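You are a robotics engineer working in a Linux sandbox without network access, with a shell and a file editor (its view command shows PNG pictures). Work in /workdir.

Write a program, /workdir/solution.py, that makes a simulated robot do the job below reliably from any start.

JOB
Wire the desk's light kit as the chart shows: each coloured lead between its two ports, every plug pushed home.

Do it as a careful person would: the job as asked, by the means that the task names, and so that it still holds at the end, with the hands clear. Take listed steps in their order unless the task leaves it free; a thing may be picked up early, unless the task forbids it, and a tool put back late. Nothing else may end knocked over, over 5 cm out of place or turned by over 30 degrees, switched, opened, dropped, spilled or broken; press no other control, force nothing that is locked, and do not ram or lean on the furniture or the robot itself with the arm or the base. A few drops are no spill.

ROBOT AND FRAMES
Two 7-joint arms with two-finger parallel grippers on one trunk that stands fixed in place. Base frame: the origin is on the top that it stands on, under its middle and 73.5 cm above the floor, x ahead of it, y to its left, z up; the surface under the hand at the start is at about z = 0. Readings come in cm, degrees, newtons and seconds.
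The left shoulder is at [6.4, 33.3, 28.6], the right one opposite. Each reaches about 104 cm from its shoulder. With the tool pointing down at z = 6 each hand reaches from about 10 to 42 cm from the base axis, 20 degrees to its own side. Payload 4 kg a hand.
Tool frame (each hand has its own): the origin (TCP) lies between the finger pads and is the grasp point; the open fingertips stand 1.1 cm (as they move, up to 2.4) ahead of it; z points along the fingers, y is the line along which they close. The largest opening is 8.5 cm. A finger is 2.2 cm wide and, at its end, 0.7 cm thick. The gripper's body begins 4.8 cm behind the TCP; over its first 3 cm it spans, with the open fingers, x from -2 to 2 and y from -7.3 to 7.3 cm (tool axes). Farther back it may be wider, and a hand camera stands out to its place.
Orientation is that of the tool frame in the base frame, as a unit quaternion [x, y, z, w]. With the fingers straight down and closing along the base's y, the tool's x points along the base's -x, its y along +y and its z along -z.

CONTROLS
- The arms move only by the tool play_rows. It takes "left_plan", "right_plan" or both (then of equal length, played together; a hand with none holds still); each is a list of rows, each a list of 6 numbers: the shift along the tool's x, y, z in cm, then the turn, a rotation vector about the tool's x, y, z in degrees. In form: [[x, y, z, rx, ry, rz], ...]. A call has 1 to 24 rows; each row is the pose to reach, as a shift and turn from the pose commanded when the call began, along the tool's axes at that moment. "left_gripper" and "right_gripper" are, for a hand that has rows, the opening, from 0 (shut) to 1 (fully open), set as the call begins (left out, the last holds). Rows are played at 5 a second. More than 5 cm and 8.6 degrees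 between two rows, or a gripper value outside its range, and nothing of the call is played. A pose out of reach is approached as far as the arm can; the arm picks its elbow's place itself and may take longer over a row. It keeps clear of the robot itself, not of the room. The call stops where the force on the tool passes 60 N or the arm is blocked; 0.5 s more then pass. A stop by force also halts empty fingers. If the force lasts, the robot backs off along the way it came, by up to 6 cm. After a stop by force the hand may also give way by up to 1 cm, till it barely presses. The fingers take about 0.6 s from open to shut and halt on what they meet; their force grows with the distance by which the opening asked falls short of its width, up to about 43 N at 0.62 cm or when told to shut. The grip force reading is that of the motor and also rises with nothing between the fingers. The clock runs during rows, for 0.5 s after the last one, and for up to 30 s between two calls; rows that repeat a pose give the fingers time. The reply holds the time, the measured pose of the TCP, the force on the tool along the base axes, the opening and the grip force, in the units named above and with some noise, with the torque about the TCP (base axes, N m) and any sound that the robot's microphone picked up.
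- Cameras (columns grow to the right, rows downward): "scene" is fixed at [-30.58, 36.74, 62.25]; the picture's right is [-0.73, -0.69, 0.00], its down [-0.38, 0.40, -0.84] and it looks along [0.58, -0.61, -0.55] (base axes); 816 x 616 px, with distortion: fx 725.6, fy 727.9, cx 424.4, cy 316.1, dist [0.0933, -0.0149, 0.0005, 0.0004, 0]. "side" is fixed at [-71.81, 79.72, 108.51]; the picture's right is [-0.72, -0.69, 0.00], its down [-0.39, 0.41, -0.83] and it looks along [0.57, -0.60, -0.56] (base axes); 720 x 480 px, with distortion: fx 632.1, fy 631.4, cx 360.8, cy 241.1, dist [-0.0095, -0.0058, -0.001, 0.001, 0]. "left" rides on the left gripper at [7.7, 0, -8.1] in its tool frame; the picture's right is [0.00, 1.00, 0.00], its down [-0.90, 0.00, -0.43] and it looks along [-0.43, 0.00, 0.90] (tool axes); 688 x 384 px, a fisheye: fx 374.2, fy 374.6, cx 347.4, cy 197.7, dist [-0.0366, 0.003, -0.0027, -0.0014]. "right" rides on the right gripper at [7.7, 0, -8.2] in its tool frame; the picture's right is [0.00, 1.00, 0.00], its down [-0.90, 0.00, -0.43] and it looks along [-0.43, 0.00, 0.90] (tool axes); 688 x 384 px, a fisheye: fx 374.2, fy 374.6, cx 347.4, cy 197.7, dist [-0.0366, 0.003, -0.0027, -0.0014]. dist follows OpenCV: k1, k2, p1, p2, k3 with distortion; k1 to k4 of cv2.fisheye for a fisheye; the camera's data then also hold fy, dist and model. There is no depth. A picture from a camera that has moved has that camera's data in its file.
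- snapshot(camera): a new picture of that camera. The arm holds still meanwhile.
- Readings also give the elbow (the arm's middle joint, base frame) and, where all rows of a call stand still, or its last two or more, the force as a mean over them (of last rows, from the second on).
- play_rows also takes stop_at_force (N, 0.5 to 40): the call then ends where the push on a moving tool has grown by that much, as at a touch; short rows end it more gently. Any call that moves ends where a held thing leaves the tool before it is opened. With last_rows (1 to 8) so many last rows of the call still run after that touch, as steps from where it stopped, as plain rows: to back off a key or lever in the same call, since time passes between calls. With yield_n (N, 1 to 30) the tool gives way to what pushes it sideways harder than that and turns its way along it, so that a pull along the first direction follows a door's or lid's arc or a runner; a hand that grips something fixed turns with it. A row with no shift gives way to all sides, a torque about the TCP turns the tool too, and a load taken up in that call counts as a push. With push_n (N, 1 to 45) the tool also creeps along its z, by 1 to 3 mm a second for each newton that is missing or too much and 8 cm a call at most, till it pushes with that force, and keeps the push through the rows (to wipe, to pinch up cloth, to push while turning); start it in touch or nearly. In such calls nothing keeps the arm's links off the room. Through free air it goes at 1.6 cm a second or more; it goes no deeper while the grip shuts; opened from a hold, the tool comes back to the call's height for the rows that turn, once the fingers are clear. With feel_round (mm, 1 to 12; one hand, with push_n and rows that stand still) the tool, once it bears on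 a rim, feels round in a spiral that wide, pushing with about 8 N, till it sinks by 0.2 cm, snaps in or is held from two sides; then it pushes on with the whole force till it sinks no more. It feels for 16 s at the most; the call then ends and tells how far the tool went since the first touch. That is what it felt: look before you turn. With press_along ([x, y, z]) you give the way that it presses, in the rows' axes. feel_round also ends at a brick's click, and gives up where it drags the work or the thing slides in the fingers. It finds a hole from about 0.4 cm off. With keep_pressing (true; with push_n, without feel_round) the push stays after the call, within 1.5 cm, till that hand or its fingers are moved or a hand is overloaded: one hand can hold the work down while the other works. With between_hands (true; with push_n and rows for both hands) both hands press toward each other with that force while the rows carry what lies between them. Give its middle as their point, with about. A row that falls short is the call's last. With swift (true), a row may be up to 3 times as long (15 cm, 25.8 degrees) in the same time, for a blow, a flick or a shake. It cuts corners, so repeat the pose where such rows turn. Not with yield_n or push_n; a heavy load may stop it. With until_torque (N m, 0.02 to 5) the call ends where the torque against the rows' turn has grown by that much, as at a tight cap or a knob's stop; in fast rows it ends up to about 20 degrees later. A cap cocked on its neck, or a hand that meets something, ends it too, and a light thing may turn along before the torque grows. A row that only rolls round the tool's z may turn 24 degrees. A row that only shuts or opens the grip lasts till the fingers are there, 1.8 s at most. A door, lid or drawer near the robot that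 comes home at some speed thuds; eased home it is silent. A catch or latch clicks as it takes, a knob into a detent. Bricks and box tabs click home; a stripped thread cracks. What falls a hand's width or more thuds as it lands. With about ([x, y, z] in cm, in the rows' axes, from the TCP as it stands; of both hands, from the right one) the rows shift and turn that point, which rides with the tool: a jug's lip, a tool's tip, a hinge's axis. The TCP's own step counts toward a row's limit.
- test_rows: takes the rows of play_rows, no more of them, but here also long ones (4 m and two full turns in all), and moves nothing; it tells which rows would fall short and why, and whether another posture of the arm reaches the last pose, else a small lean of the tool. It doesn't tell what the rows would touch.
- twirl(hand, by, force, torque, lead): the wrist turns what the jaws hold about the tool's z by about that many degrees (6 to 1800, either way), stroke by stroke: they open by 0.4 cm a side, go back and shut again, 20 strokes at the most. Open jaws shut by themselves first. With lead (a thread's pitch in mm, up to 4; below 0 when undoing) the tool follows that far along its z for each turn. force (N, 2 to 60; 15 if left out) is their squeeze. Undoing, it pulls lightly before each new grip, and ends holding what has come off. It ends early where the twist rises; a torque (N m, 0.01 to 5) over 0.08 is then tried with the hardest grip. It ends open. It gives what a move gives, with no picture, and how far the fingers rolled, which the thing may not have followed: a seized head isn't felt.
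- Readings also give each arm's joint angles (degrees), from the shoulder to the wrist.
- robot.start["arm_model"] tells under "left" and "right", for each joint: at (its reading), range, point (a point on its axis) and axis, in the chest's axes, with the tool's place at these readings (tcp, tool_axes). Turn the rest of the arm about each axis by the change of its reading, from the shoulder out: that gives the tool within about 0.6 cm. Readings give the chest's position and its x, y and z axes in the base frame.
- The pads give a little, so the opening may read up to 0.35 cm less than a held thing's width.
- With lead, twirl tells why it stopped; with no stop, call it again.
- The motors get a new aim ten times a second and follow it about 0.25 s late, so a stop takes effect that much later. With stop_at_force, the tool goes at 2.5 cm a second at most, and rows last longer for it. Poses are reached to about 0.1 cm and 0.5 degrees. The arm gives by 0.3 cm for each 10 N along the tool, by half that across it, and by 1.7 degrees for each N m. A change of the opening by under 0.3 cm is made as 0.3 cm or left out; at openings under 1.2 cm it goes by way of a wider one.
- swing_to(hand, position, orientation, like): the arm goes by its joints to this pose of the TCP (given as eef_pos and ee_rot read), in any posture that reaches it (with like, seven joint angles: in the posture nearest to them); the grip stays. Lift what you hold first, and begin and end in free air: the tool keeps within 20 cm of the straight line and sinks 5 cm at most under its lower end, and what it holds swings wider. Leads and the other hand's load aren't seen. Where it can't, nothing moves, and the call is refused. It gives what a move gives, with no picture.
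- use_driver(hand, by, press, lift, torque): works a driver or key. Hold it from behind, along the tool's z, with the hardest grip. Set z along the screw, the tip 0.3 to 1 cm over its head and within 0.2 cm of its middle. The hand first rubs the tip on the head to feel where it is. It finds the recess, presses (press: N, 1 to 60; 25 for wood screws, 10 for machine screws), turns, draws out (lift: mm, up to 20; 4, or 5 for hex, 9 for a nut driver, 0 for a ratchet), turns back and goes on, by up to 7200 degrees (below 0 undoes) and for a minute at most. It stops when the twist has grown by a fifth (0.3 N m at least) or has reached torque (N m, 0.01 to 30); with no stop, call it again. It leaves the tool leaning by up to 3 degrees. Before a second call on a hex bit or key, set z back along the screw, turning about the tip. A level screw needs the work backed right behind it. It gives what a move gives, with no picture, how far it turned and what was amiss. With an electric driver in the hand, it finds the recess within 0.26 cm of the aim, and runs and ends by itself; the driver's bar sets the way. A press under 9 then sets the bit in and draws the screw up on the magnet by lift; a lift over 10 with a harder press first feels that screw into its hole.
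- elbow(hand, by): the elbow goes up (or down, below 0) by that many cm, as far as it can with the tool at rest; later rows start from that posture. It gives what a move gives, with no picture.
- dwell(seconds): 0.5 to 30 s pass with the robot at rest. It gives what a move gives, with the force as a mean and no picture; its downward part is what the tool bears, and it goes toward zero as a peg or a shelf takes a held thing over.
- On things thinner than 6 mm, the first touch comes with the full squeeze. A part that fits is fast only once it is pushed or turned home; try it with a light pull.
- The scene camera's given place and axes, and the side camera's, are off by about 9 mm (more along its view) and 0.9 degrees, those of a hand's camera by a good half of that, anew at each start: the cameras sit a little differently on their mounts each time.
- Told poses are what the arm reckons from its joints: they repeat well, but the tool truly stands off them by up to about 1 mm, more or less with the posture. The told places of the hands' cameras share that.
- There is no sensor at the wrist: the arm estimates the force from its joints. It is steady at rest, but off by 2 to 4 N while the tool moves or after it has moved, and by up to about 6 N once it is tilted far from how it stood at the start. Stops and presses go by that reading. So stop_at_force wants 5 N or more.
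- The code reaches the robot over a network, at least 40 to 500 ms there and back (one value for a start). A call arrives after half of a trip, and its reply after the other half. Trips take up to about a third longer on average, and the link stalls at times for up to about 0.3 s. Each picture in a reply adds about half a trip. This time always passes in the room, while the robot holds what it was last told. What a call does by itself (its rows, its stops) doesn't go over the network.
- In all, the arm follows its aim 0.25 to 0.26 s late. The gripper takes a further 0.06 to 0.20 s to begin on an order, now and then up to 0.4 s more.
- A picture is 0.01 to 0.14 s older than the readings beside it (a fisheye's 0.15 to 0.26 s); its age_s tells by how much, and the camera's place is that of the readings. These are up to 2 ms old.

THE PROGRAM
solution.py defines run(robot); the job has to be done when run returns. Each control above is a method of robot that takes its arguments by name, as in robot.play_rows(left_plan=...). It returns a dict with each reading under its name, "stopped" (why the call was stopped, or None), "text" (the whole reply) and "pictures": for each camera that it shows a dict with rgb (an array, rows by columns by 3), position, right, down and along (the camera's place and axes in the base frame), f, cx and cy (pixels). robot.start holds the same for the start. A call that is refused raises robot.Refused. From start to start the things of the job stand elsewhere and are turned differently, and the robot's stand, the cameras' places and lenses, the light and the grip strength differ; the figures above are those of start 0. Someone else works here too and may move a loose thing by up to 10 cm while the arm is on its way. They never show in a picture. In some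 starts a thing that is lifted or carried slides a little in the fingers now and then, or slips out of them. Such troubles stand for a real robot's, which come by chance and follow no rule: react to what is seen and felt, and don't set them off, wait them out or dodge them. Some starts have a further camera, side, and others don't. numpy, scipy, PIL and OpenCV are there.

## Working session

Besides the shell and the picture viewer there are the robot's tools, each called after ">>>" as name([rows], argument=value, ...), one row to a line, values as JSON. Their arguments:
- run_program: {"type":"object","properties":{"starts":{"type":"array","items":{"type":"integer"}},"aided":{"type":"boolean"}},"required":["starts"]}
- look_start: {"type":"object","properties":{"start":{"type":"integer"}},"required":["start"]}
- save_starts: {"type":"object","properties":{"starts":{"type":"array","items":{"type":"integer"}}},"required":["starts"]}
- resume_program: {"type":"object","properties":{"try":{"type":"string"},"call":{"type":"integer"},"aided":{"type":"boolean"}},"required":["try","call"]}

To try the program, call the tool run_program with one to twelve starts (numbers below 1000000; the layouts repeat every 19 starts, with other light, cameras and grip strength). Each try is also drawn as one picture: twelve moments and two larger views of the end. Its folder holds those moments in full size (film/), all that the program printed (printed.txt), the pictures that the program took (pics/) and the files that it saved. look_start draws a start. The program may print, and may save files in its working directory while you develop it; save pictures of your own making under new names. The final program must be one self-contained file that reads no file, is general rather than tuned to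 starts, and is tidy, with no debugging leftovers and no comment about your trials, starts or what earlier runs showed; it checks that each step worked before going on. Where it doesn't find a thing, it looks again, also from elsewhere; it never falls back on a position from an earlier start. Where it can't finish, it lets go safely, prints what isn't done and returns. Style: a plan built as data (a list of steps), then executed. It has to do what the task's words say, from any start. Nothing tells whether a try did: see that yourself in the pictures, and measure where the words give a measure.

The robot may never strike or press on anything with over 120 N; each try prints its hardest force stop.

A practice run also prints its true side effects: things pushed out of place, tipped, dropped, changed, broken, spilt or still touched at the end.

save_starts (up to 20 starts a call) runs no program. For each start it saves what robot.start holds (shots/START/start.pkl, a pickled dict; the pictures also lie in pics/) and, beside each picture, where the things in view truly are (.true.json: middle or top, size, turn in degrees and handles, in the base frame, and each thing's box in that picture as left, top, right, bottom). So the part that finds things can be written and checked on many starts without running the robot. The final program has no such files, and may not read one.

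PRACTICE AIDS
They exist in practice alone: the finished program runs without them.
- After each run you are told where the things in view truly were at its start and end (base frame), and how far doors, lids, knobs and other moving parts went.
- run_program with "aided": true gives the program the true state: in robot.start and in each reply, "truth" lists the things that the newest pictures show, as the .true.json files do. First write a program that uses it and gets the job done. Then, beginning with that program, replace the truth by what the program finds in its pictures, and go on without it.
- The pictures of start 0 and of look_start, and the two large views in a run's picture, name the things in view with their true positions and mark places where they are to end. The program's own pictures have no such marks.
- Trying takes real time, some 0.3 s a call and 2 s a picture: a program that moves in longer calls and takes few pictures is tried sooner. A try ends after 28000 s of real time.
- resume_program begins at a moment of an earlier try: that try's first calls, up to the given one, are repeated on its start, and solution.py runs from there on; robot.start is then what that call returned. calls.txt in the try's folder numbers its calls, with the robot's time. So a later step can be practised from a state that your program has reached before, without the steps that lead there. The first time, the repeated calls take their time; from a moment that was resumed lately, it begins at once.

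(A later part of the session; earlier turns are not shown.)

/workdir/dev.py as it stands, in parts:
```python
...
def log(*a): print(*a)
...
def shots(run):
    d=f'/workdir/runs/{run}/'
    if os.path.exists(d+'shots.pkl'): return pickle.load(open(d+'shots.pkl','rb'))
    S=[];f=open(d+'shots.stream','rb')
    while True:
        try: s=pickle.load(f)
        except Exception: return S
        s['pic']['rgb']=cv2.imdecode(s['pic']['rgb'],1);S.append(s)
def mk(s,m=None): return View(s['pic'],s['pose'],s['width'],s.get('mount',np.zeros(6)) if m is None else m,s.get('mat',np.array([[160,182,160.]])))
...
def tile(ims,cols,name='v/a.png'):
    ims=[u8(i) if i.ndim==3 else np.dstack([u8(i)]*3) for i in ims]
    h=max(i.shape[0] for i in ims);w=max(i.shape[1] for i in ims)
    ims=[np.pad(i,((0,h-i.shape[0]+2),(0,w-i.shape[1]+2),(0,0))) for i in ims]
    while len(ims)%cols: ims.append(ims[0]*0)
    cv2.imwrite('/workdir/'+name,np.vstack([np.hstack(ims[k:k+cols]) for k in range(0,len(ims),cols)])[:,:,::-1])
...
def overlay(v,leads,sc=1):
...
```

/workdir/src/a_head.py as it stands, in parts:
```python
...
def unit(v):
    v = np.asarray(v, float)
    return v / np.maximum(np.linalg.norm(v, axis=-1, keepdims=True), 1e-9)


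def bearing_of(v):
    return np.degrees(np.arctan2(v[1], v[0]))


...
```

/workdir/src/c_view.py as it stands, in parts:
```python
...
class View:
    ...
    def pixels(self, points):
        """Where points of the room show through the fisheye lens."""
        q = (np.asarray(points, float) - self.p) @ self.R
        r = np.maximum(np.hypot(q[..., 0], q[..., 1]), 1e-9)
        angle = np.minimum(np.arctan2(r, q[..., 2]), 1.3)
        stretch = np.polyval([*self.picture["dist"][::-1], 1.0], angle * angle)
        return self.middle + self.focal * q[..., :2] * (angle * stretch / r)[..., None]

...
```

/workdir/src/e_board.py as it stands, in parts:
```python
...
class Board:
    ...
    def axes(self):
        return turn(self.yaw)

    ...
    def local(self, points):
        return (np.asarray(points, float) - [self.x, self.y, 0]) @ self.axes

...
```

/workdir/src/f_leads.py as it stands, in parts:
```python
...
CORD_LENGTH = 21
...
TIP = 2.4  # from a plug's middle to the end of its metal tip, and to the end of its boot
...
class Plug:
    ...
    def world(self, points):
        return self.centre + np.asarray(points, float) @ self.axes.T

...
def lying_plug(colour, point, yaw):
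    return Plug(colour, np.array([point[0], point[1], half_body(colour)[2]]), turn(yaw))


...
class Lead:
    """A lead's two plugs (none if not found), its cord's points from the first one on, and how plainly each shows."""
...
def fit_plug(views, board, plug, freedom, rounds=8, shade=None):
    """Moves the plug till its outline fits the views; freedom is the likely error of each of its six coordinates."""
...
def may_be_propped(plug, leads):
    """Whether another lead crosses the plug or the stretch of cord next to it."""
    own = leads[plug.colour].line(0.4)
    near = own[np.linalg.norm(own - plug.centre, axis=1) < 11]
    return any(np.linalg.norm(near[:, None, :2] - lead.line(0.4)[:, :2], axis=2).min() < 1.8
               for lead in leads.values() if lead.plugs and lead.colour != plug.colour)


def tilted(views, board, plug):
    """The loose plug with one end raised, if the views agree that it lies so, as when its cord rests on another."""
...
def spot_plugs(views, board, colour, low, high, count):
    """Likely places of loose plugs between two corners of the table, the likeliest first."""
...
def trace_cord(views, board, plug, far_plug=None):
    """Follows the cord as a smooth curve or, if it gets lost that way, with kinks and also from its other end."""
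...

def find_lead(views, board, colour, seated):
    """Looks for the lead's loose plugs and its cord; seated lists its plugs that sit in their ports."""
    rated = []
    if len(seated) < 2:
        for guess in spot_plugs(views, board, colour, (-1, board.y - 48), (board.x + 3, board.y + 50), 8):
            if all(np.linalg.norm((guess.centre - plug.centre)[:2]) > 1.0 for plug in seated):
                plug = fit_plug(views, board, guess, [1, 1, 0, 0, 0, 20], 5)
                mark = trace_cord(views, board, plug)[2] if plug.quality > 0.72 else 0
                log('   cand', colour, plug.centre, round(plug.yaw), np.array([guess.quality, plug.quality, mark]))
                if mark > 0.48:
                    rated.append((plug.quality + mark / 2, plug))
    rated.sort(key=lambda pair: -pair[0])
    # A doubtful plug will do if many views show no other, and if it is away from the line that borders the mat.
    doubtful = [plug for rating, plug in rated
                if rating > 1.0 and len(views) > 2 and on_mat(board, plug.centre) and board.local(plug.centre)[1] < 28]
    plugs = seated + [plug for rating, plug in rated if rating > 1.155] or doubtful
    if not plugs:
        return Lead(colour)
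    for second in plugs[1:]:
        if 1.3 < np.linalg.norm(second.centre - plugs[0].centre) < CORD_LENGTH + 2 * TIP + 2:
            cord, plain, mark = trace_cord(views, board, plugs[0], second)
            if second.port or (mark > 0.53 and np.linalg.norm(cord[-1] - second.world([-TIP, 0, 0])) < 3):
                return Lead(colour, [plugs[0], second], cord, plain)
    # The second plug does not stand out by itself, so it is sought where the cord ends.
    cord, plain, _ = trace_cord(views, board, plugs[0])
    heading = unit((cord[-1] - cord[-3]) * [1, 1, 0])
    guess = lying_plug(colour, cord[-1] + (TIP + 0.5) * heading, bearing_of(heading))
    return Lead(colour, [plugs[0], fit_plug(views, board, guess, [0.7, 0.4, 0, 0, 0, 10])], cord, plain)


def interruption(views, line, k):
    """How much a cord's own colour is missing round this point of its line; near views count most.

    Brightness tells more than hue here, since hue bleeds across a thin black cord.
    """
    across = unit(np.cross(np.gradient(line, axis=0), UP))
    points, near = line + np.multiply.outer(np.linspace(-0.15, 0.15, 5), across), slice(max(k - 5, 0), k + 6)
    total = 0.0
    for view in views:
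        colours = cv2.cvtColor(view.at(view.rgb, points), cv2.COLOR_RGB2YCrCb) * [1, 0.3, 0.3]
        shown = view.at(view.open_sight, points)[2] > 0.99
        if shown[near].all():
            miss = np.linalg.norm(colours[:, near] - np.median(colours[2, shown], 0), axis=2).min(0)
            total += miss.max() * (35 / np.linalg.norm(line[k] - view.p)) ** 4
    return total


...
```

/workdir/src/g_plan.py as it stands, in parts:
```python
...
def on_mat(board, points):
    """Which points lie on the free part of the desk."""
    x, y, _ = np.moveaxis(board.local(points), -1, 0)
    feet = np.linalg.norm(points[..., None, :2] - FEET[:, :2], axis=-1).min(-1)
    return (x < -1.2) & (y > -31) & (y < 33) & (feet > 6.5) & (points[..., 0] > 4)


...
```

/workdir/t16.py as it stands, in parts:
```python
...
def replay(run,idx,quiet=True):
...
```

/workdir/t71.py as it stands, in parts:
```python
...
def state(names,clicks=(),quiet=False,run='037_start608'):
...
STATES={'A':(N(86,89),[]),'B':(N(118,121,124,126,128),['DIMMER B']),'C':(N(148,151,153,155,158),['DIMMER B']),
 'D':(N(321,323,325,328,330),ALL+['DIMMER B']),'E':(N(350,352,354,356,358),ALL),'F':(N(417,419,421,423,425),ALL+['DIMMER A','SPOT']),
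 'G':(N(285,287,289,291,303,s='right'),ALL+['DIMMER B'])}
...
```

```bash
cd /workdir && sed -n '575,584p;877,1060p' runs/039_start608/log.txt | grep -v "swing\|cand \(bla\|red\|yel\)\|port \(PAD\|POWER\|DIMMER IN\|SPOT\|DIMMER A\)" | cut -c1-200; grep -n "SHOT" runs/039_start608/log.txt | sed -n '36,62p' | tr '\n' ';'
```

```text
   port DIMMER B 0.07 -2.26 False
   port STRIP 0.98 0.52 False
CARRY blue None left [ 12.71 -39.77   0.7 ] -120 grasp [ 18.86 -30.64   4.9 ] [-0.34 -0.06 -0.94] FWD goal [ 19.44 -36.76   5.05] [ 18.55 -30.69   4.03] 17.4 1.7 0.0 [ 66.  59.  -3.  45. -17.  81. -74
 step use left 831
 step approach left 831
      play left 3 1.7 [ 19.48 -24.99  23.21] [ 19.42 -24.99  23.19] F [2.6, 1.6, 1.5] w 1.73 None  841.3
 step take_aim left 843
    SHOT 58 take_aim []
    aim cord 1.1102230246251565e-15
 step pinch left 843
      play left 2 None [ 20.88 -30.28  10.54] [ 20.87 -30.22  10.51] F [0.5, 2.5, 1.2] w 1.73 None  844.9
      play left 17 None [ 18.86 -30.64   4.9 ] [ 18.81 -30.65   4.84] F [-1.4, 1.5, 1.6] w 1.73 None  849.0
      play left 3 0 [ 18.86 -30.64   4.9 ] [ 18.83 -30.65   4.85] F [-1.5, 1.2, 1.9] w 0.29 None  850.4
 step bring left 850
      play left 22 None [ 19.44 -36.76   7.55] [ 19.42 -36.76   7.59] F [-1.0, 2.5, 1.7] w 0.29 None  855.5
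 step set_down left 856
      play left 8 None [ 19.44 -36.76   5.05] [ 19.45 -36.79   5.05] F [0.0, 0.6, 3.6] w 0.29 None  857.8
      play left 3 4.2 [ 19.44 -36.76   5.05] [ 19.46 -36.8    5.05] F [0.2, 0.6, 3.7] w 4.16 None  859.6
 step let_go left 860
      play left 4 None [ 20.15 -35.21   9.75] [ 20.12 -35.17   9.69] F [-0.5, 2.4, 1.7] w 4.16 None  861.1
      play left 1 None [ 20.15 -35.21  12.  ] [ 20.09 -35.15  12.02] F [-0.5, 1.4, 1.4] w 4.16 None  862.0
      play left 5 None [ 21.94 -22.8   16.  ] [ 21.93 -22.77  16.03] F [-0.2, 2.2, 1.9] w 4.16 None  863.8
 step survey left 864
      play left 3 8.5 [ 24.49 -24.99  27.21] [ 24.42 -25.01  27.19] F [0.6, 0.9, -0.6] w 8.51 None  868.8
    SHOT 59 survey []
    SHOT 60 survey []
   port DIMMER B 0.07 -2.24 False
   port STRIP 0.07 -2.15 False
   cand blue [ 22.49 -32.49   0.7 ] 67 [0.94 0.99 0.54]
   cand blue [ 28.08 -29.55   0.7 ] 53 [0.9  0.92 0.56]
   cand blue [33.1  26.49  0.7 ] -110 [0.81 0.75 0.32]
   cand blue [28.17 26.33  0.7 ] 111 [0.8  0.68 0.  ]
   cand blue [33.18 21.31  0.7 ] 97 [0.75 0.74 0.52]
   cand blue [28.17 21.84  0.7 ] -76 [0.68 0.6  0.  ]
   cand blue [ 27.16 -30.87   0.7 ] -124 [0.57 0.64 0.  ]
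   cand blue [ 19.7  -38.88   0.7 ] 58 [0.55 0.5  0.  ]
  under {'black': set(), 'red': set(), 'yellow': set(), 'blue': set()}
 step decide left 872
  rank blue STRIP [ 22.49 -32.49   0.7 ] 67 0.99 harm 16.4 way None
  rank blue DIMMER B [ 28.08 -29.55   0.7 ] 53 0.92 harm 2.2 way 4.1
    BLOCKED blue DIMMER B False 5.6 0.1
    BLOCKED blue DIMMER B False 5.9 0.1
CARRY blue DIMMER B left [ 28.08 -29.55   0.7 ] 53 grasp [ 27.42 -30.43   2.66] [ 0.1   0.14 -0.98] REV goal [ 29.88 -20.45   5.66] None 4.8 2.3 0 [  77.   70.    5.   21.    4.   95. -128.]
 step use left 872
 step approach left 872
      play left 3 2.3 [24.5  -0.95 27.21] [24.47 -0.93 27.17] F [-0.7, 1.5, 1.8] w 2.27 None  878.8
 step take_aim left 883
    SHOT 61 take_aim []
    aim [ 0.05 -0.04  0.  ] -0.7 0.99
 step pinch left 883
      play left 2 None [ 26.82 -31.29   8.56] [ 26.85 -31.24   8.55] F [-1.3, 0.8, 0.1] w 2.27 None  884.9
      play left 17 None [ 27.46 -30.46   2.66] [ 27.47 -30.48   2.66] F [-1.6, 1.2, 0.3] w 2.27 None  889.0
      play left 3 0 [ 27.46 -30.46   2.66] [ 27.46 -30.48   2.67] F [-1.5, 1.1, 0.4] w 1.34 None  890.6
 step bring left 891
      play left 24 None [ 26.87 -25.46   8.26] [ 26.88 -25.49   8.29] F [-0.1, -0.5, 1.7] w 1.34 None  896.1
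      play left 12 None [ 26.28 -20.45   8.26] [ 26.33 -20.43   8.29] F [-0.6, 2.5, 1.8] w 1.34 None  899.2
 step push_home left 899
    SHOT 62 line_up []
    held [-0.1 -0.   0. ] [0. 0. 0.] 0.98 believed [ 27.44 -20.43   6.32]
      play left 8 None [ 28.36 -20.45   5.67] [ 28.37 -20.46   5.61] F [0.5, -0.2, 2.7] w 1.34 None  902.0
      play left 13 None [ 31.16 -20.45   5.67] [ 29.21 -20.38   5.74] F [0.2, 2.2, 1.1] w 1.34 None stopped in row 8 (left hand): the force on the tool changed by as much as was asked; the commanded p
    touch 0.75 [-0.75  0.07  0.07]
      play left 5 None [ 29.21 -20.38   5.74] [ 29.53 -20.47   5.9 ] F [-2.1, 1.5, 0.8] w 1.34 None stopped in row 5 (left hand): it sank and bears again, or is held from two sides; the commanded pose
    felt 0.43 [-0.43 -0.02  0.23]
      play left 13 None [ 31.26 -20.47   5.9 ] [ 29.51 -20.4    5.79] F [-24.9, 7.3, 5.0] w 1.34 None  918.0
    pushed 0.45 [-0.45  0.05  0.12] False
      play left 5 None [ 31.86 -20.47   5.9 ] [ 29.61 -20.43   5.76] F [-29.2, 8.3, 6.6] w 1.34 None  919.7
    pushed 0.35 [-0.35  0.02  0.09] False
      play left 6 None [ 32.46 -20.47   5.9 ] [ 30.41 -20.42   5.5 ] F [-24.7, 7.7, 2.3] w 1.34 snap  921.6
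    pushed -0.45 [ 0.45  0.03 -0.17] True
      play left 1 None [ 30.41 -20.47   5.9 ] [ 30.36 -20.4    5.45] F [-2.4, -1.8, -5.2] w 1.34 None  922.4
 step let_go left 922
      play left 3 2.34 [ 30.41 -20.47   5.9 ] [ 30.36 -20.41   5.45] F [-1.6, 0.5, 2.5] w 2.37 None  924.5
      play left 4 None [ 29.54 -20.47  10.82] [ 29.52 -20.49  10.91] F [-0.8, 0.8, 1.3] w 2.37 None  926.0
      play left 1 None [ 29.54 -20.47  12.  ] [ 29.5  -20.46  12.07] F [-0.3, 1.0, 0.2] w 2.37 None  926.8
      play left 3 None [ 29.55 -19.16  16.  ] [ 29.51 -19.1   16.03] F [-0.4, 1.2, 0.3] w 2.37 None  928.3
 step survey left 928
      play left 3 8.5 [ 24.49 -24.99  27.21] [ 24.48 -24.96  27.21] F [0.1, 0.7, 2.0] w 8.51 None  932.3
    SHOT 63 survey []
    SHOT 64 survey []
   port DIMMER B 0.98 0.06 True
   port STRIP 0.07 -2.15 False
   cand blue [33.29 26.46  0.7 ] -111 [0.81 0.75 0.31]
   cand blue [28.37 26.44  0.7 ] -99 [0.8  0.74 0.19]
   cand blue [33.28 21.23  0.7 ] 97 [0.77 0.78 0.52]
   cand blue [ 22.7  -25.88   0.7 ] -45 [0.76 0.81 0.4 ]
   cand blue [28.35 21.54  0.7 ] 106 [0.67 0.57 0.  ]
   cand blue [ 17.02 -20.74   0.7 ] 149 [0.52 0.55 0.  ]
   cand blue [ 19.59 -22.16   0.7 ] -28 [0.46 0.51 0.  ]
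  under {'black': set(), 'red': set(), 'yellow': {'blue'}, 'blue': set()}
 step decide left 936
  rank blue STRIP [ 22.71 -25.89   0.7 ] -44 0.81 harm 1.5 way None
CARRY blue None left [ 22.71 -25.89   0.7 ] -44 grasp [ 17.94 -21.34   2.58] [ 0.13 -0.11 -0.98] REV goal [ 18.96 -27.09   2.73] [ 18.26 -21.62   0.22] 6.6 1.7 0.0 [ 85.  38.   4.  91.   6.  43. -44.]
 step use left 936
 step approach left 936
      play left 3 1.7 [24.5  -0.95 27.21] [24.54 -0.93 27.2 ] F [1.1, 0.9, 1.4] w 1.66 None  944.5
 step take_aim left 947
    SHOT 65 take_aim []
    aim cord -0.049999999999998934
 step pinch left 947
      play left 2 None [ 17.19 -20.62   8.49] [ 17.21 -20.6    8.49] F [0.1, 0.5, 3.8] w 1.66 None  948.9
      play left 17 None [ 17.98 -21.3    2.58] [ 17.96 -21.33   2.57] F [-0.3, 2.6, 1.4] w 1.66 None  952.9
      play left 3 0 [ 17.98 -21.3    2.58] [ 17.96 -21.32   2.56] F [-0.1, 2.6, 1.5] w 0.29 None  954.4
 step bring left 954
      play left 16 None [ 18.96 -27.09   3.53] [ 18.95 -27.1    3.52] F [0.6, 2.4, 1.4] w 0.29 None  958.2
 step set_down left 958
      play left 3 None [ 18.96 -27.09   2.73] [ 18.95 -27.06   2.71] F [-1.0, 2.0, 2.0] w 0.29 None  959.5
      play left 3 4.2 [ 18.96 -27.09   2.73] [ 18.95 -27.06   2.72] F [-1.1, 2.0, 2.1] w 4.19 None  961.2
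 step let_go left 961
      play left 4 None [ 18.8  -26.24   7.65] [ 18.79 -26.18   7.64] F [0.5, 2.0, 2.9] w 4.16 None  962.6
      play left 2 None [ 18.8  -26.24  12.  ] [ 18.75 -26.21  11.97] F [0.0, 0.6, 0.5] w 4.16 None  963.7
      play left 3 None [ 19.47 -22.7   16.  ] [ 19.46 -22.75  15.99] F [0.3, 2.2, 1.8] w 4.16 None  965.1
 step survey left 965
      play left 3 8.5 [ 24.49 -24.99  27.21] [ 24.47 -24.97  27.23] F [-1.0, 2.1, 0.6] w 8.51 None  970.6
    SHOT 66 survey []
    SHOT 67 survey []
   port DIMMER B 0.98 0.01 True
   port STRIP 0.07 -2.15 False
   cand blue [ 20.75 -32.99   0.7 ] -70 [0.97 0.98 0.83]
   cand blue [33.11 26.56  0.7 ] -111 [0.8  0.75 0.26]
   cand blue [28.15 26.4   0.7 ] 111 [0.8  0.69 0.  ]
   cand blue [33.18 21.33  0.7 ] 97 [0.76 0.74 0.52]
   cand blue [28.13 21.94  0.7 ] -93 [0.68 0.62 0.  ]
   cand blue [ 20.45 -31.69   0.7 ] 97 [0.61 0.64 0.  ]
  under {'black': set(), 'red': set(), 'yellow': {'blue'}, 'blue': set()}
 step decide left 974
  rank blue STRIP [ 20.75 -32.99   0.7 ] -70 0.98 harm 1.5 way 0.1
    BLOCKED blue STRIP False 0.9 -0.3
    BLOCKED blue STRIP False 1.2 -1.3
    BLOCKED blue STRIP False 1.3 -0.3
    BLOCKED blue STRIP False 1.5 -0.6
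    BLOCKED blue STRIP False 1.5 0.1
    BLOCKED blue STRIP False 1.5 -1.3
    BLOCKED blue STRIP False 1.7 -3.3
    BLOCKED blue STRIP False 1.7 -1.6
    BLOCKED blue STRIP False 1.7 -0.3
    BLOCKED blue STRIP False 1.8 -0.6
    BLOCKED blue STRIP False 1.8 -0.9
    BLOCKED blue STRIP False 1.8 0.1
    BLOCKED blue STRIP False 2.0 -3.3
    BLOCKED blue STRIP False 2.0 -1.3
    BLOCKED blue STRIP False 2.0 -4.6
    BLOCKED blue STRIP False 2.0 -1.6
CARRY blue STRIP left [ 20.75 -32.99   0.7 ] -70 grasp [ 20.65 -32.71   2.47] [ 0.  0. -1.] REV goal [ 30.67 -33.1    5.47] None 1.0 2.8 0 [77. 61. -2. 42.  2. 77. -8.]
 step use left 974
 step approach left 974
      play left 3 2.8 [24.5  -0.95 27.21] [24.49 -0.97 27.2 ] F [-0.9, 0.2, 0.6] w 2.82 None  979.5
 step take_aim left 984
    SHOT 68 take_aim []
    aim [ 0.11 -0.12  0.  ] 0.5 0.99
 step pinch left 984
      play left 2 None [ 20.75 -32.83   8.47] [ 20.75 -32.78   8.44] F [0.0, 2.1, 0.0] w 2.82 None  985.2
      play left 17 None [ 20.75 -32.83   2.47] [ 20.75 -32.8    2.43] F [-0.7, 1.5, 1.9] w 2.82 None  989.3
      play left 3 0 [ 20.75 -32.83   2.47] [ 20.75 -32.8    2.43] F [-0.9, 1.5, 1.7] w 1.34 None  991.0
 step bring left 991
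      play left 24 None [ 25.72 -33.04   8.07] [ 25.74 -33.12   8.11] F [-0.7, 2.0, 2.6] w 1.34 None  996.5
      play left 4 None [ 27.07 -33.1    8.07] [ 27.09 -33.1    8.04] F [-0.2, 1.2, 2.0] w 1.34 None  998.0
 step push_home left 998
493:    SHOT 35 survey [];495:    SHOT 36 survey [];539:    SHOT 37 take_aim [];549:    SHOT 38 line_up [];572:    SHOT 39 survey [];574:    SHOT 40 survey [];599:    SHOT 41 survey [];601:    SHOT 42 survey [];603:    SHOT 43 survey [];661:    SHOT 44 take_aim [];672:    SHOT 45 line_up [];688:    SHOT 46 survey [];690:    SHOT 47 survey [];716:    SHOT 48 survey [];718:    SHOT 49 survey [];720:    SHOT 50 survey [];756:    SHOT 51 take_aim [];766:    SHOT 52 line_up [];782:    SHOT 53 survey [];784:    SHOT 54 survey [];802:    SHOT 55 survey [];804:    SHOT 56 survey [];806:    SHOT 57 survey [];883:    SHOT 58 take_aim [];901:    SHOT 59 survey [];903:    SHOT 60 survey [];932:    SHOT 61 take_aim [];
```

```bash
cd /workdir && python - <<'E'
from dev import *
S=shots('039_start608')
print([(i,s['tag']) for i,s in enumerate(S)][18:])
def im(k):
    a=S[k]['pic']['rgb'].copy();cv2.putText(a,str(k),(5,20),0,0.7,(255,0,255),2);return a
ks=[19,37,38,39]+[i for i,s in enumerate(S) if i>47 and (s['tag']!='survey' or S[i-1]['tag']!='survey')][:8]
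tile([im(k) for k in ks],2)
E
```

```text
[(18, 'take_aim'), (19, 'survey'), (20, 'survey'), (21, 'take_aim'), (22, 'line_up'), (23, 'survey'), (24, 'survey'), (25, 'take_aim'), (26, 'line_up'), (27, 'survey'), (28, 'survey'), (29, 'take_aim'), (30, 'line_up'), (31, 'survey'), (32, 'survey'), (33, 'take_aim'), (34, 'line_up'), (35, 'survey'), (36, 'survey'), (37, 'take_aim'), (38, 'line_up'), (39, 'survey'), (40, 'survey'), (41, 'survey'), (42, 'survey'), (43, 'survey'), (44, 'take_aim'), (45, 'line_up'), (46, 'survey'), (47, 'survey'), (48, 'survey'), (49, 'survey'), (50, 'survey'), (51, 'take_aim'), (52, 'line_up'), (53, 'survey'), (54, 'survey'), (55, 'survey'), (56, 'survey'), (57, 'survey'), (58, 'take_aim'), (59, 'survey'), (60, 'survey'), (61, 'take_aim'), (62, 'line_up'), (63, 'survey'), (64, 'survey'), (65, 'take_aim'), (66, 'survey'), (67, 'survey'), (68, 'take_aim'), (69, 'line_up'), (70, 'survey'), (71, 'survey')]
```

View /workdir/v/a.png

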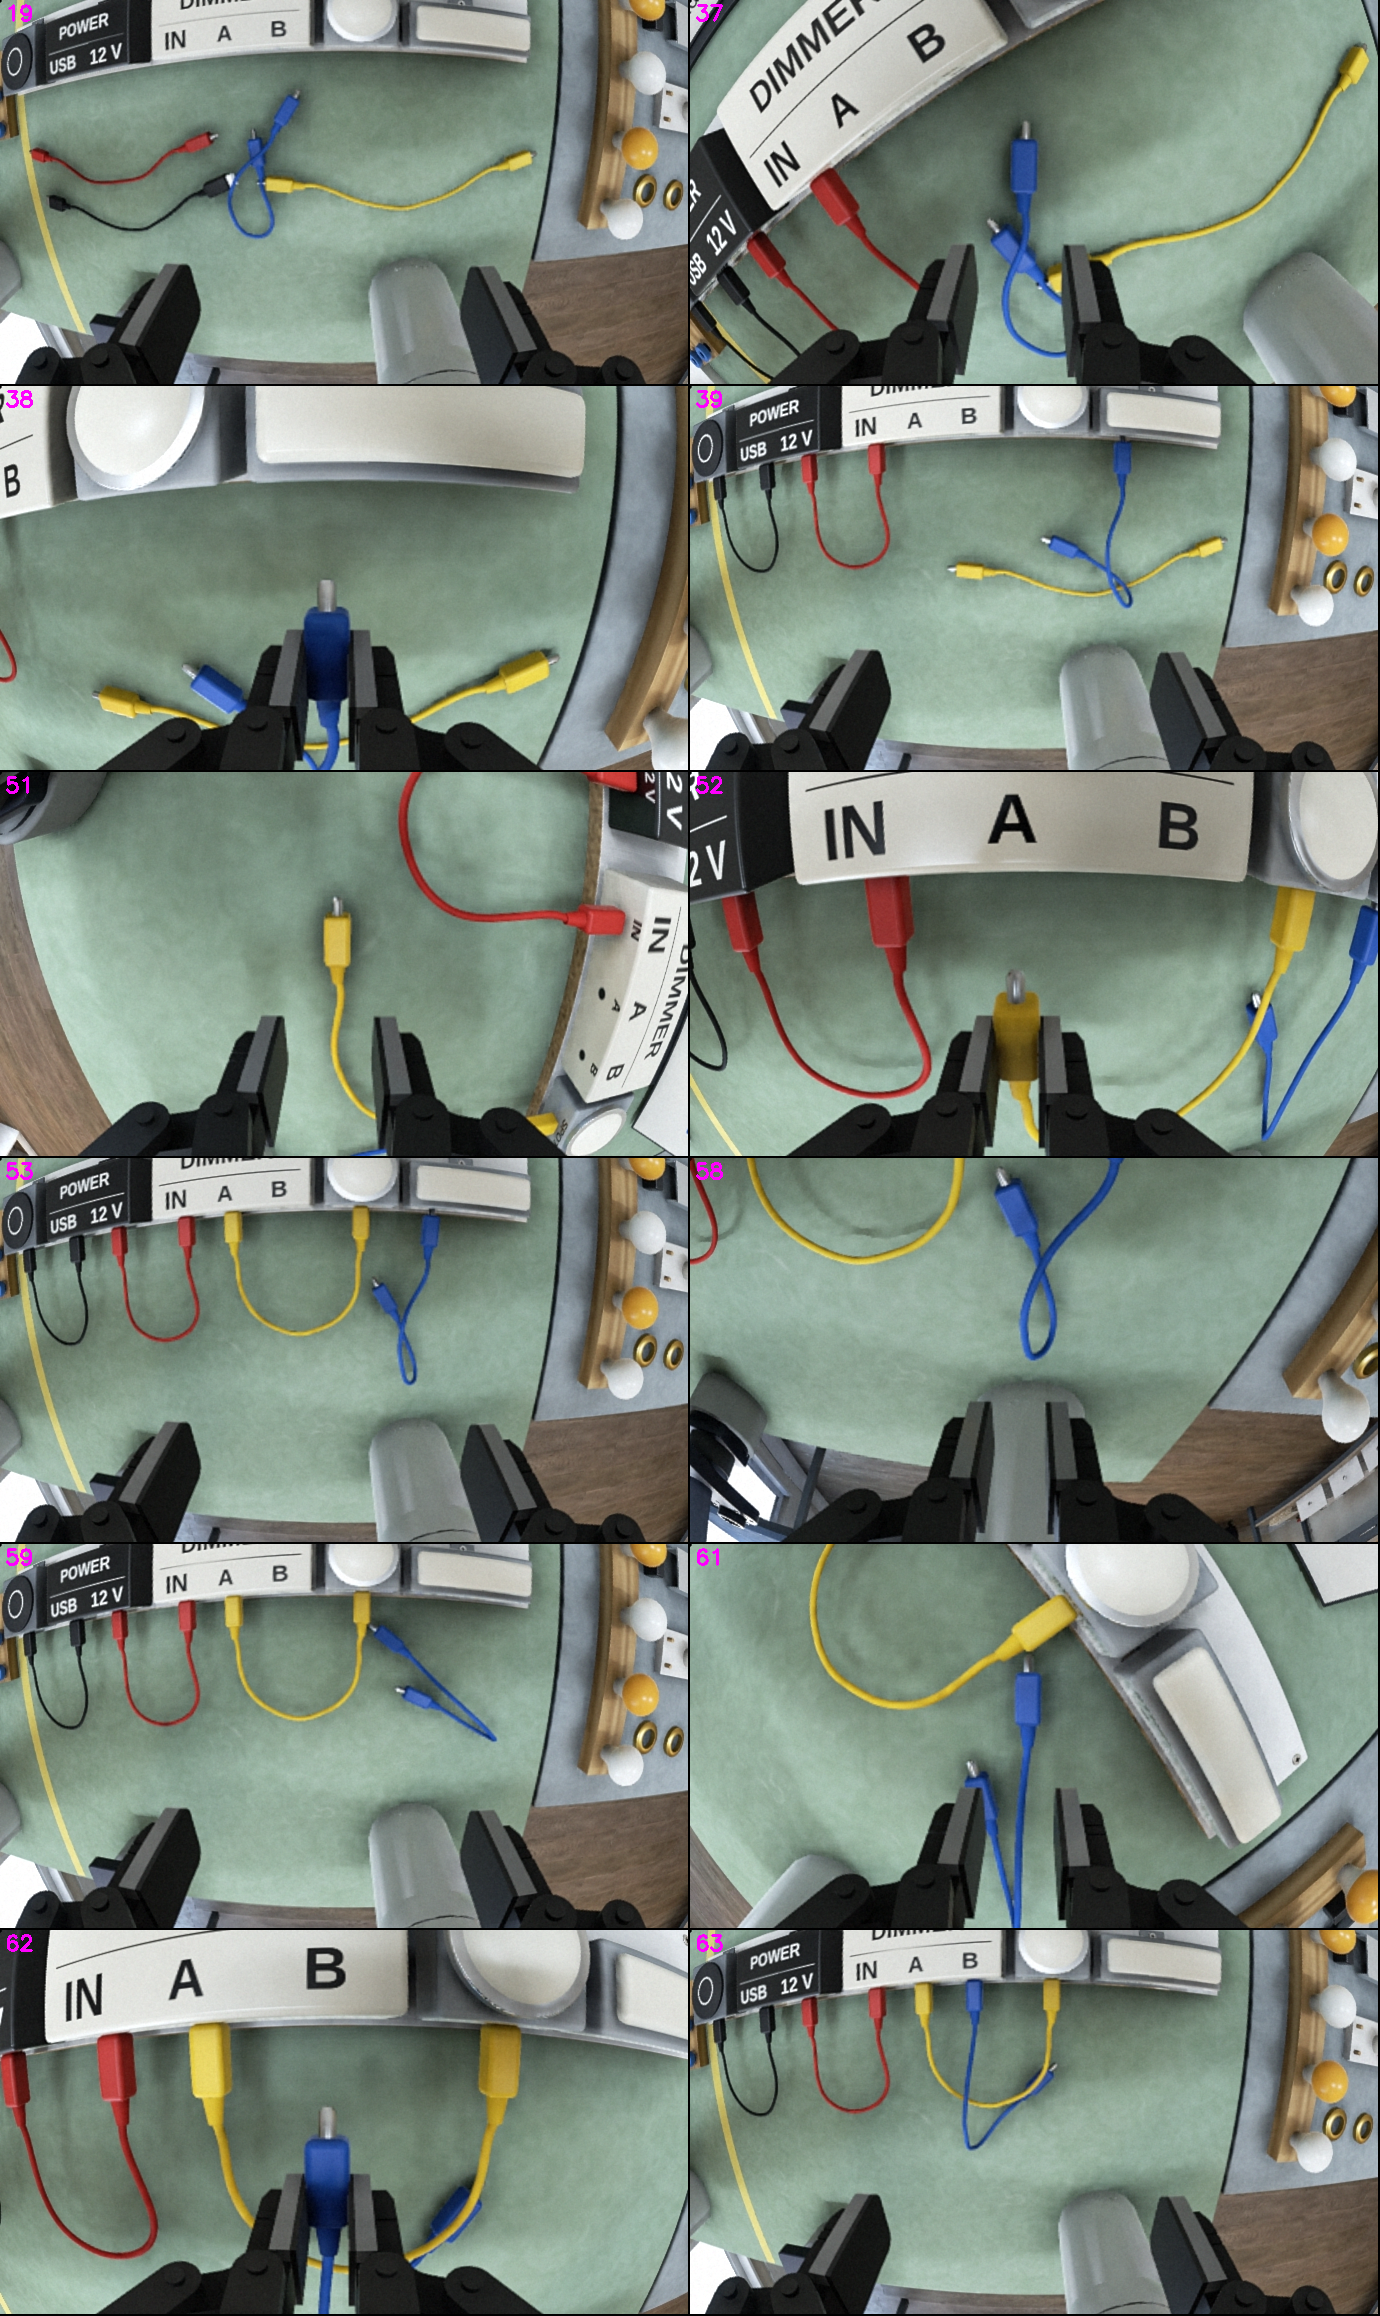

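```bash
cd /workdir && sed -n '572,880p' runs/039_start608/log.txt | grep "cand blue\|rank\|CARRY\|port STRIP\|under\|SHOT" | grep -v "cand blue \[[23][38]\.[0-9]* *2[16]" | cut -c1-150
```

```text
    SHOT 39 survey []
    SHOT 40 survey []
   port STRIP 0.98 0.52 False
   cand blue [ 21.61 -28.26   0.7 ] 67 [0.94 0.98 0.46]
   cand blue [ 21.1 -29.5   0.7] -111 [0.51 0.67 0.  ]
   cand blue [ 18.35 -33.22   0.7 ] -139 [0.5  0.47 0.  ]
    SHOT 41 survey []
    SHOT 42 survey []
    SHOT 43 survey []
   port STRIP 0.98 0.52 False
   cand blue [ 21.62 -28.28   0.7 ] 67 [0.94 0.98 0.44]
   cand blue [28.4  25.92  0.7 ] 103 [0.62 0.5  0.  ]
   cand blue [ 21.11 -29.55   0.7 ] -111 [0.54 0.66 0.  ]
   cand blue [ 16.94 -34.53   0.7 ] -142 [0.5  0.47 0.  ]
   cand blue [ 30.17 -33.88   0.7 ] -179 [0.46 0.34 0.  ]
  under {'black': set(), 'red': set(), 'yellow': {'blue'}, 'blue': set()}
  rank yellow SPOT [ 21.92 -43.56   0.7 ] -69 0.98 harm 6.2 way 1.0
  rank yellow DIMMER A [ 19.3  -19.09   0.7 ] 84 0.98 harm 9.0 way 0.0
  rank blue STRIP [ 30.45 -33.01   3.7 ] 0 0.98 harm 15.5 way 0.5
  rank blue DIMMER B [ 13.04 -42.48   0.7 ] -118 0.09 harm 0.0 way None
CARRY yellow SPOT left [ 21.92 -43.56   0.7 ] -69 grasp [ 21.64 -42.82   2.67] [ 0.09 -0.23 -0.97] REV goal [ 30.18 -26.95   5.67] None 2.2 2.8 0 [ 76
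    SHOT 44 take_aim []
    SHOT 45 line_up []
    SHOT 46 survey []
    SHOT 47 survey []
   port STRIP 0.91 0.47 False
   cand blue [ 23.76 -29.36   0.7 ] 32 [0.87 0.89 0.43]
   cand blue [ 22.24 -30.47   0.7 ] -146 [0.59 0.56 0.  ]
   cand blue [ 18.72 -31.43   0.7 ] -168 [0.55 0.48 0.  ]
   cand blue [ 29.87 -33.49   0.7 ] 176 [0.51 0.25 0.  ]
    SHOT 48 survey []
    SHOT 49 survey []
    SHOT 50 survey []
   port STRIP 0.96 0.52 False
   cand blue [ 23.78 -29.38   0.7 ] 32 [0.88 0.88 0.39]
   cand blue [28.39 25.92  0.7 ] 103 [0.6  0.47 0.  ]
   cand blue [ 22.34 -30.42   0.7 ] -143 [0.53 0.53 0.  ]
   cand blue [ 18.47 -31.65   0.7 ] -166 [0.53 0.47 0.  ]
   cand blue [ 30.15 -33.68   0.7 ] 179 [0.47 0.34 0.  ]
  under {'black': set(), 'red': set(), 'yellow': set(), 'blue': set()}
  rank yellow DIMMER A [ 17.16 -13.39   0.7 ] 88 0.98 harm 0.0 way 0.0
  rank blue STRIP [ 30.45 -32.85   3.7 ] -2 0.96 harm 15.0 way 0.4
  rank blue DIMMER B [ 12.35 -39.73   0.7 ] -121 0.09 harm 1.5 way None
CARRY yellow DIMMER A left [ 17.16 -13.39   0.7 ] 88 grasp [ 17.14 -13.69   2.47] [ 0.  0. -1.] REV goal [ 30.68 -15.95   5.47] None 0.1 2.8 0 [  90. 
    SHOT 51 take_aim []
    SHOT 52 line_up []
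    SHOT 53 survey []
    SHOT 54 survey []
   port STRIP 0.92 0.47 False
   cand blue [ 23.78 -29.36   0.7 ] 31 [0.92 0.93 0.41]
   cand blue [ 22.4  -30.33   0.7 ] -143 [0.57 0.6  0.  ]
   cand blue [ 18.72 -31.42   0.7 ] -169 [0.55 0.48 0.  ]
   cand blue [ 29.85 -33.46   0.7 ] 176 [0.52 0.26 0.  ]
    SHOT 55 survey []
    SHOT 56 survey []
    SHOT 57 survey []
   port STRIP 0.97 0.51 False
   cand blue [ 23.78 -29.36   0.7 ] 31 [0.92 0.91 0.38]
   cand blue [28.38 25.91  0.7 ] 103 [0.61 0.47 0.  ]
   cand blue [ 18.39 -31.62   0.7 ] -166 [0.54 0.48 0.  ]
   cand blue [ 22.42 -30.33   0.7 ] -143 [0.53 0.58 0.  ]
  under {'black': set(), 'red': set(), 'yellow': set(), 'blue': set()}
  rank blue STRIP [ 30.46 -32.82   3.7 ] -2 0.97 harm 13.6 way 0.4
  rank blue DIMMER B [ 12.71 -39.77   0.7 ] -120 0.09 harm 0.0 way None
CARRY blue None left [ 12.71 -39.77   0.7 ] -120 grasp [ 18.86 -30.64   4.9 ] [-0.34 -0.06 -0.94] FWD goal [ 19.44 -36.76   5.05] [ 18.55 -30.69   4.0
```

```bash
cd /workdir && cp src/f_leads.py old/f_leads_039.py && python - <<'E'
import re
p='/workdir/src/f_leads.py';s=open(p).read()
a=s.index('def find_lead(');b=s.index('def interruption(')
s=s[:a]+'''def loose_plugs(views, board, colour, seated):
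    """The plugs of this colour that are sure to lie on the desk and those that are doubtful, the likeliest first.

    A sure one has a plain cord. Doubtful ones count only in many views, and away from the line that borders the mat.
    """
    rated = []
    for guess in spot_plugs(views, board, colour, (-1, board.y - 48), (board.x + 3, board.y + 50), 8):
        if all(np.linalg.norm((guess.centre - plug.centre)[:2]) > 1.0 for plug in seated):
            plug = fit_plug(views, board, guess, [1, 1, 0, 0, 0, 20], 5)
            mark = trace_cord(views, board, plug)[2] if plug.quality > 0.72 else 0
            log('   cand', colour, plug.centre, round(plug.yaw), np.array([guess.quality, plug.quality, mark]))
            rated.append((plug.quality + mark / 2, mark, plug))
    rated.sort(key=lambda entry: -entry[0])
    sure = [plug for rating, mark, plug in rated if rating > 1.155 and mark > 0.48]
    return sure, [plug for rating, _, plug in rated if rating > 0.9 and plug not in sure and len(views) > 2
                  and on_mat(board, plug.centre) and board.local(plug.centre)[1] < 28]


def joined(views, board, first, others):
    """The lead from the first plug to the likeliest of the others that its cord runs to, or None."""
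    for second in others:
        if 1.3 < np.linalg.norm(second.centre - first.centre) < CORD_LENGTH + 2 * TIP + 2:
            cord, plain, mark = trace_cord(views, board, first, second)
            log('   join', first.colour, second.centre, round(mark, 2), round(np.linalg.norm(cord[-1] - second.world([-TIP, 0, 0])), 1))
            if second.port or (mark > 0.53 and np.linalg.norm(cord[-1] - second.world([-TIP, 0, 0])) < 3):
                return Lead(first.colour, [first, second], cord, plain)
    return None


def find_lead(views, board, colour, seated):
    """Looks for the lead's loose plugs and its cord; seated lists its plugs that sit in their ports."""
    sure, doubtful = loose_plugs(views, board, colour, seated) if len(seated) < 2 else ([], [])
    plugs = seated + sure or doubtful
    if not plugs:
        return Lead(colour)
    if lead := joined(views, board, plugs[0], plugs[1:]):
        return lead
    # The second plug does not stand out by itself, so it is sought where the cord ends.
    cord, plain, _ = trace_cord(views, board, plugs[0])
    heading = unit((cord[-1] - cord[-3]) * [1, 1, 0])
    guess = lying_plug(colour, cord[-1] + (TIP + 0.5) * heading, bearing_of(heading))
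    second = fit_plug(views, board, guess, [0.7, 0.4, 0, 0, 0, 10])
    if second.quality <= 0.7 and (lead := joined(views, board, plugs[0], doubtful)):
        return lead
    return Lead(colour, [plugs[0], second], cord, plain)


'''+s[b:]
open(p,'w').write(s)
E
cat > t72.py <<'E'
from t71 import *
from t16 import replay
ims=[]
def crop(v,J,c=(22,-26)):
    im=overlay(v,[J.leads['blue']],2);q=(v.pixels([*c,1])*2).astype(int);im=np.pad(im,((300,300),(300,300),(0,0)))
    return im[q[1]+300-230:q[1]+300+230,q[0]+300-230:q[0]+300+230]
for k in 'BEF':
    print('=====',k);J,V=state(*STATES[k]);ims.append(crop(V[0],J));print([(p.centre,round(p.quality,2)) for p in J.leads['blue'].plugs])
for idx in ([19,20],[39,40,41,42,43],[46,47,48,49,50],[53,54,55,56,57],[59,60],[63,64]):
    print('=====',idx);J,V,S=replay('039_start608',idx,False);ims.append(crop(V[0],J));print([(p.centre,round(p.quality,2)) for p in J.leads['blue'].plugs])
tile(ims,3)
E
python t72.py | grep "=====\|join blue\|^\["
```

```text
===== B
   join blue [ 22.79 -18.07   0.7 ] 0.7 0.7
[(array([ 30.98, -20.38,   3.7 ]), np.float32(0.98)), (array([ 22.79, -18.07,   0.7 ]), np.float32(0.81))]
===== E
[(array([ 30.92, -27.85,   0.7 ]), np.float32(0.82)), (array([ 13.86, -39.66,   0.7 ]), np.float32(0.09))]
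===== F
[(array([ 30.83, -27.97,   0.7 ]), np.float32(0.73)), (array([ 14.04, -40.84,   0.7 ]), np.float32(0.09))]
===== [19, 20]
   join blue [ 22.5  -16.97   0.7 ] 0.79 0.5
[(array([ 26.55, -20.08,   0.7 ]), np.float32(0.92)), (array([ 22.5 , -16.97,   0.7 ]), np.float32(0.8))]
===== [39, 40, 41, 42, 43]
   join blue [ 21.62 -28.28   0.7 ] 0.6 0.8
[(array([ 30.45, -33.01,   3.7 ]), np.float32(0.98)), (array([ 21.62, -28.28,   0.7 ]), np.float32(0.98))]
===== [46, 47, 48, 49, 50]
   join blue [ 23.78 -29.38   0.7 ] 0.75 1.1
[(array([ 30.45, -32.85,   3.7 ]), np.float32(0.96)), (array([ 23.78, -29.38,   0.7 ]), np.float32(0.88))]
===== [53, 54, 55, 56, 57]
   join blue [ 23.78 -29.36   0.7 ] 0.75 1.0
[(array([ 30.46, -32.82,   3.7 ]), np.float32(0.97)), (array([ 23.78, -29.36,   0.7 ]), np.float32(0.91))]
===== [59, 60]
   join blue [ 28.08 -29.55   0.7 ] 0.62 0.7
[(array([ 22.49, -32.49,   0.7 ]), np.float32(0.99)), (array([ 28.08, -29.55,   0.7 ]), np.float32(0.91))]
===== [63, 64]
[(array([ 30.92, -20.37,   3.7 ]), np.float32(0.98)), (array([ 22.71, -25.89,   0.7 ]), np.float32(0.8))]
```

View /workdir/v/a.png

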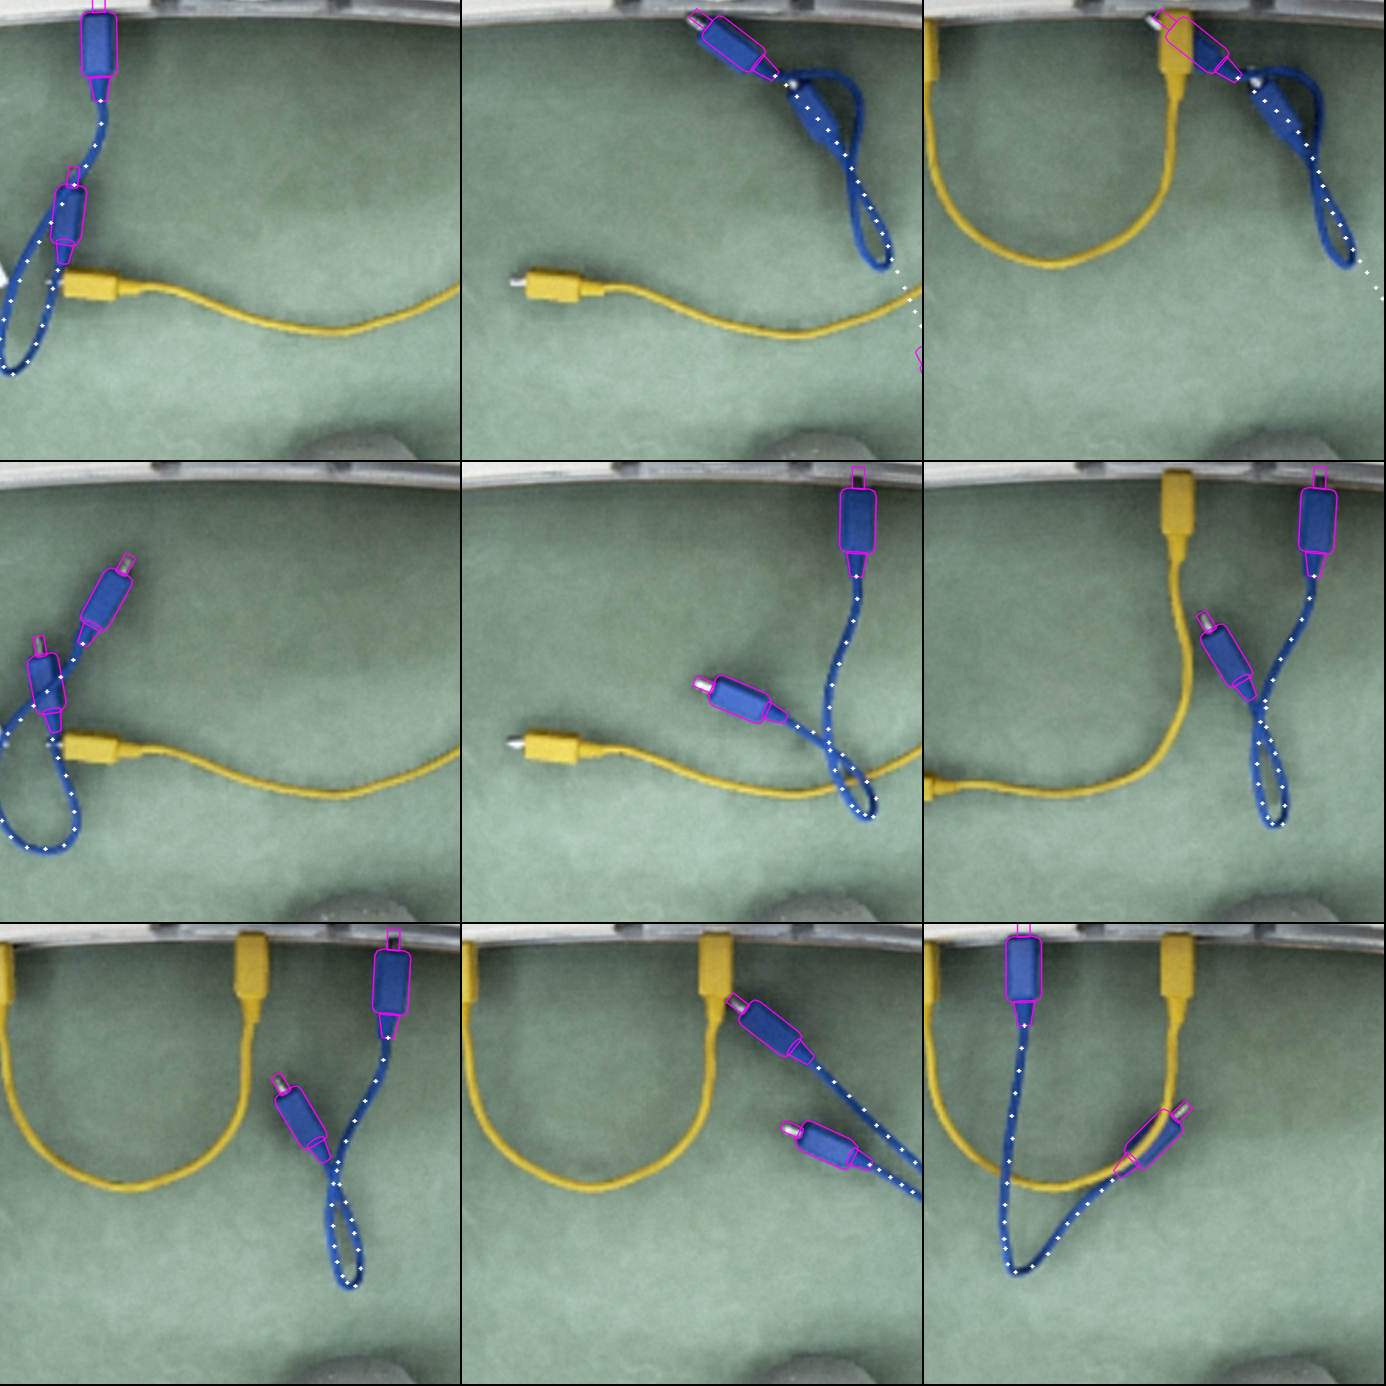

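```bash
cd /workdir && cat > t73.py <<'E'
from dev import *
from t16 import replay
for idx,k in (([35,36],37),([59,60],61),([66,67],68)):
    J,V,S=replay('039_start608',idx);v=mk(S[k]);L=J.leads['blue']
    old=min(L.plugs,key=lambda p:np.linalg.norm(p.centre[:2]-S[k]['pose'][0][:2]))
    plug=fit_plug([v],J.hand.board,old,[0.4,0.4,0,0,0,8]);t=tilted([*V,v],J.hand.board,plug)
    c=L.cord if L.plugs[0] is old else L.cord[::-1]
    print(k,plug.centre,'pitch',np.degrees(np.arcsin(t.axes[2,0])).round(1),may_be_propped(old,J.leads),c[:,2].round(1))
E
python t73.py
```

```text
    tilt -13.2 [ 0.04 -0.03  0.28] 0.98
37 [ 26.58 -20.06   0.7 ] pitch -10.9 False [0.7 1.4 1.4 1.4 1.4 1.7 1.7 1.7 1.7 1.7 1.7 1.7 1.7 1.7 1.4 1.4 1.  1.  1.  1.  1.  1. ]
    tilt -5.1 [-0.01 -0.01  0.01] 0.94
61 [ 28.12 -29.59   0.7 ] pitch -0.2 False [1.2 1.2 1.2 1.2 1.2 0.9 0.9 0.9 0.9 0.9 0.9 0.9 0.2 0.2 0.2 0.2 0.2 0.2 0.2 0.2 0.2 0.7]
    tilt -3.3 [-0.01  0.04 -0.  ] 0.96
68 [ 20.86 -33.11   0.7 ] pitch 0.0 False [0.9 0.9 0.9 0.9 1.1 1.3 1.5 1.8 2.2 2.6 3.  3.3 3.7 3.9 3.9 3.9 3.9 3.9 3.7 3.7 3.7 3.7]
```

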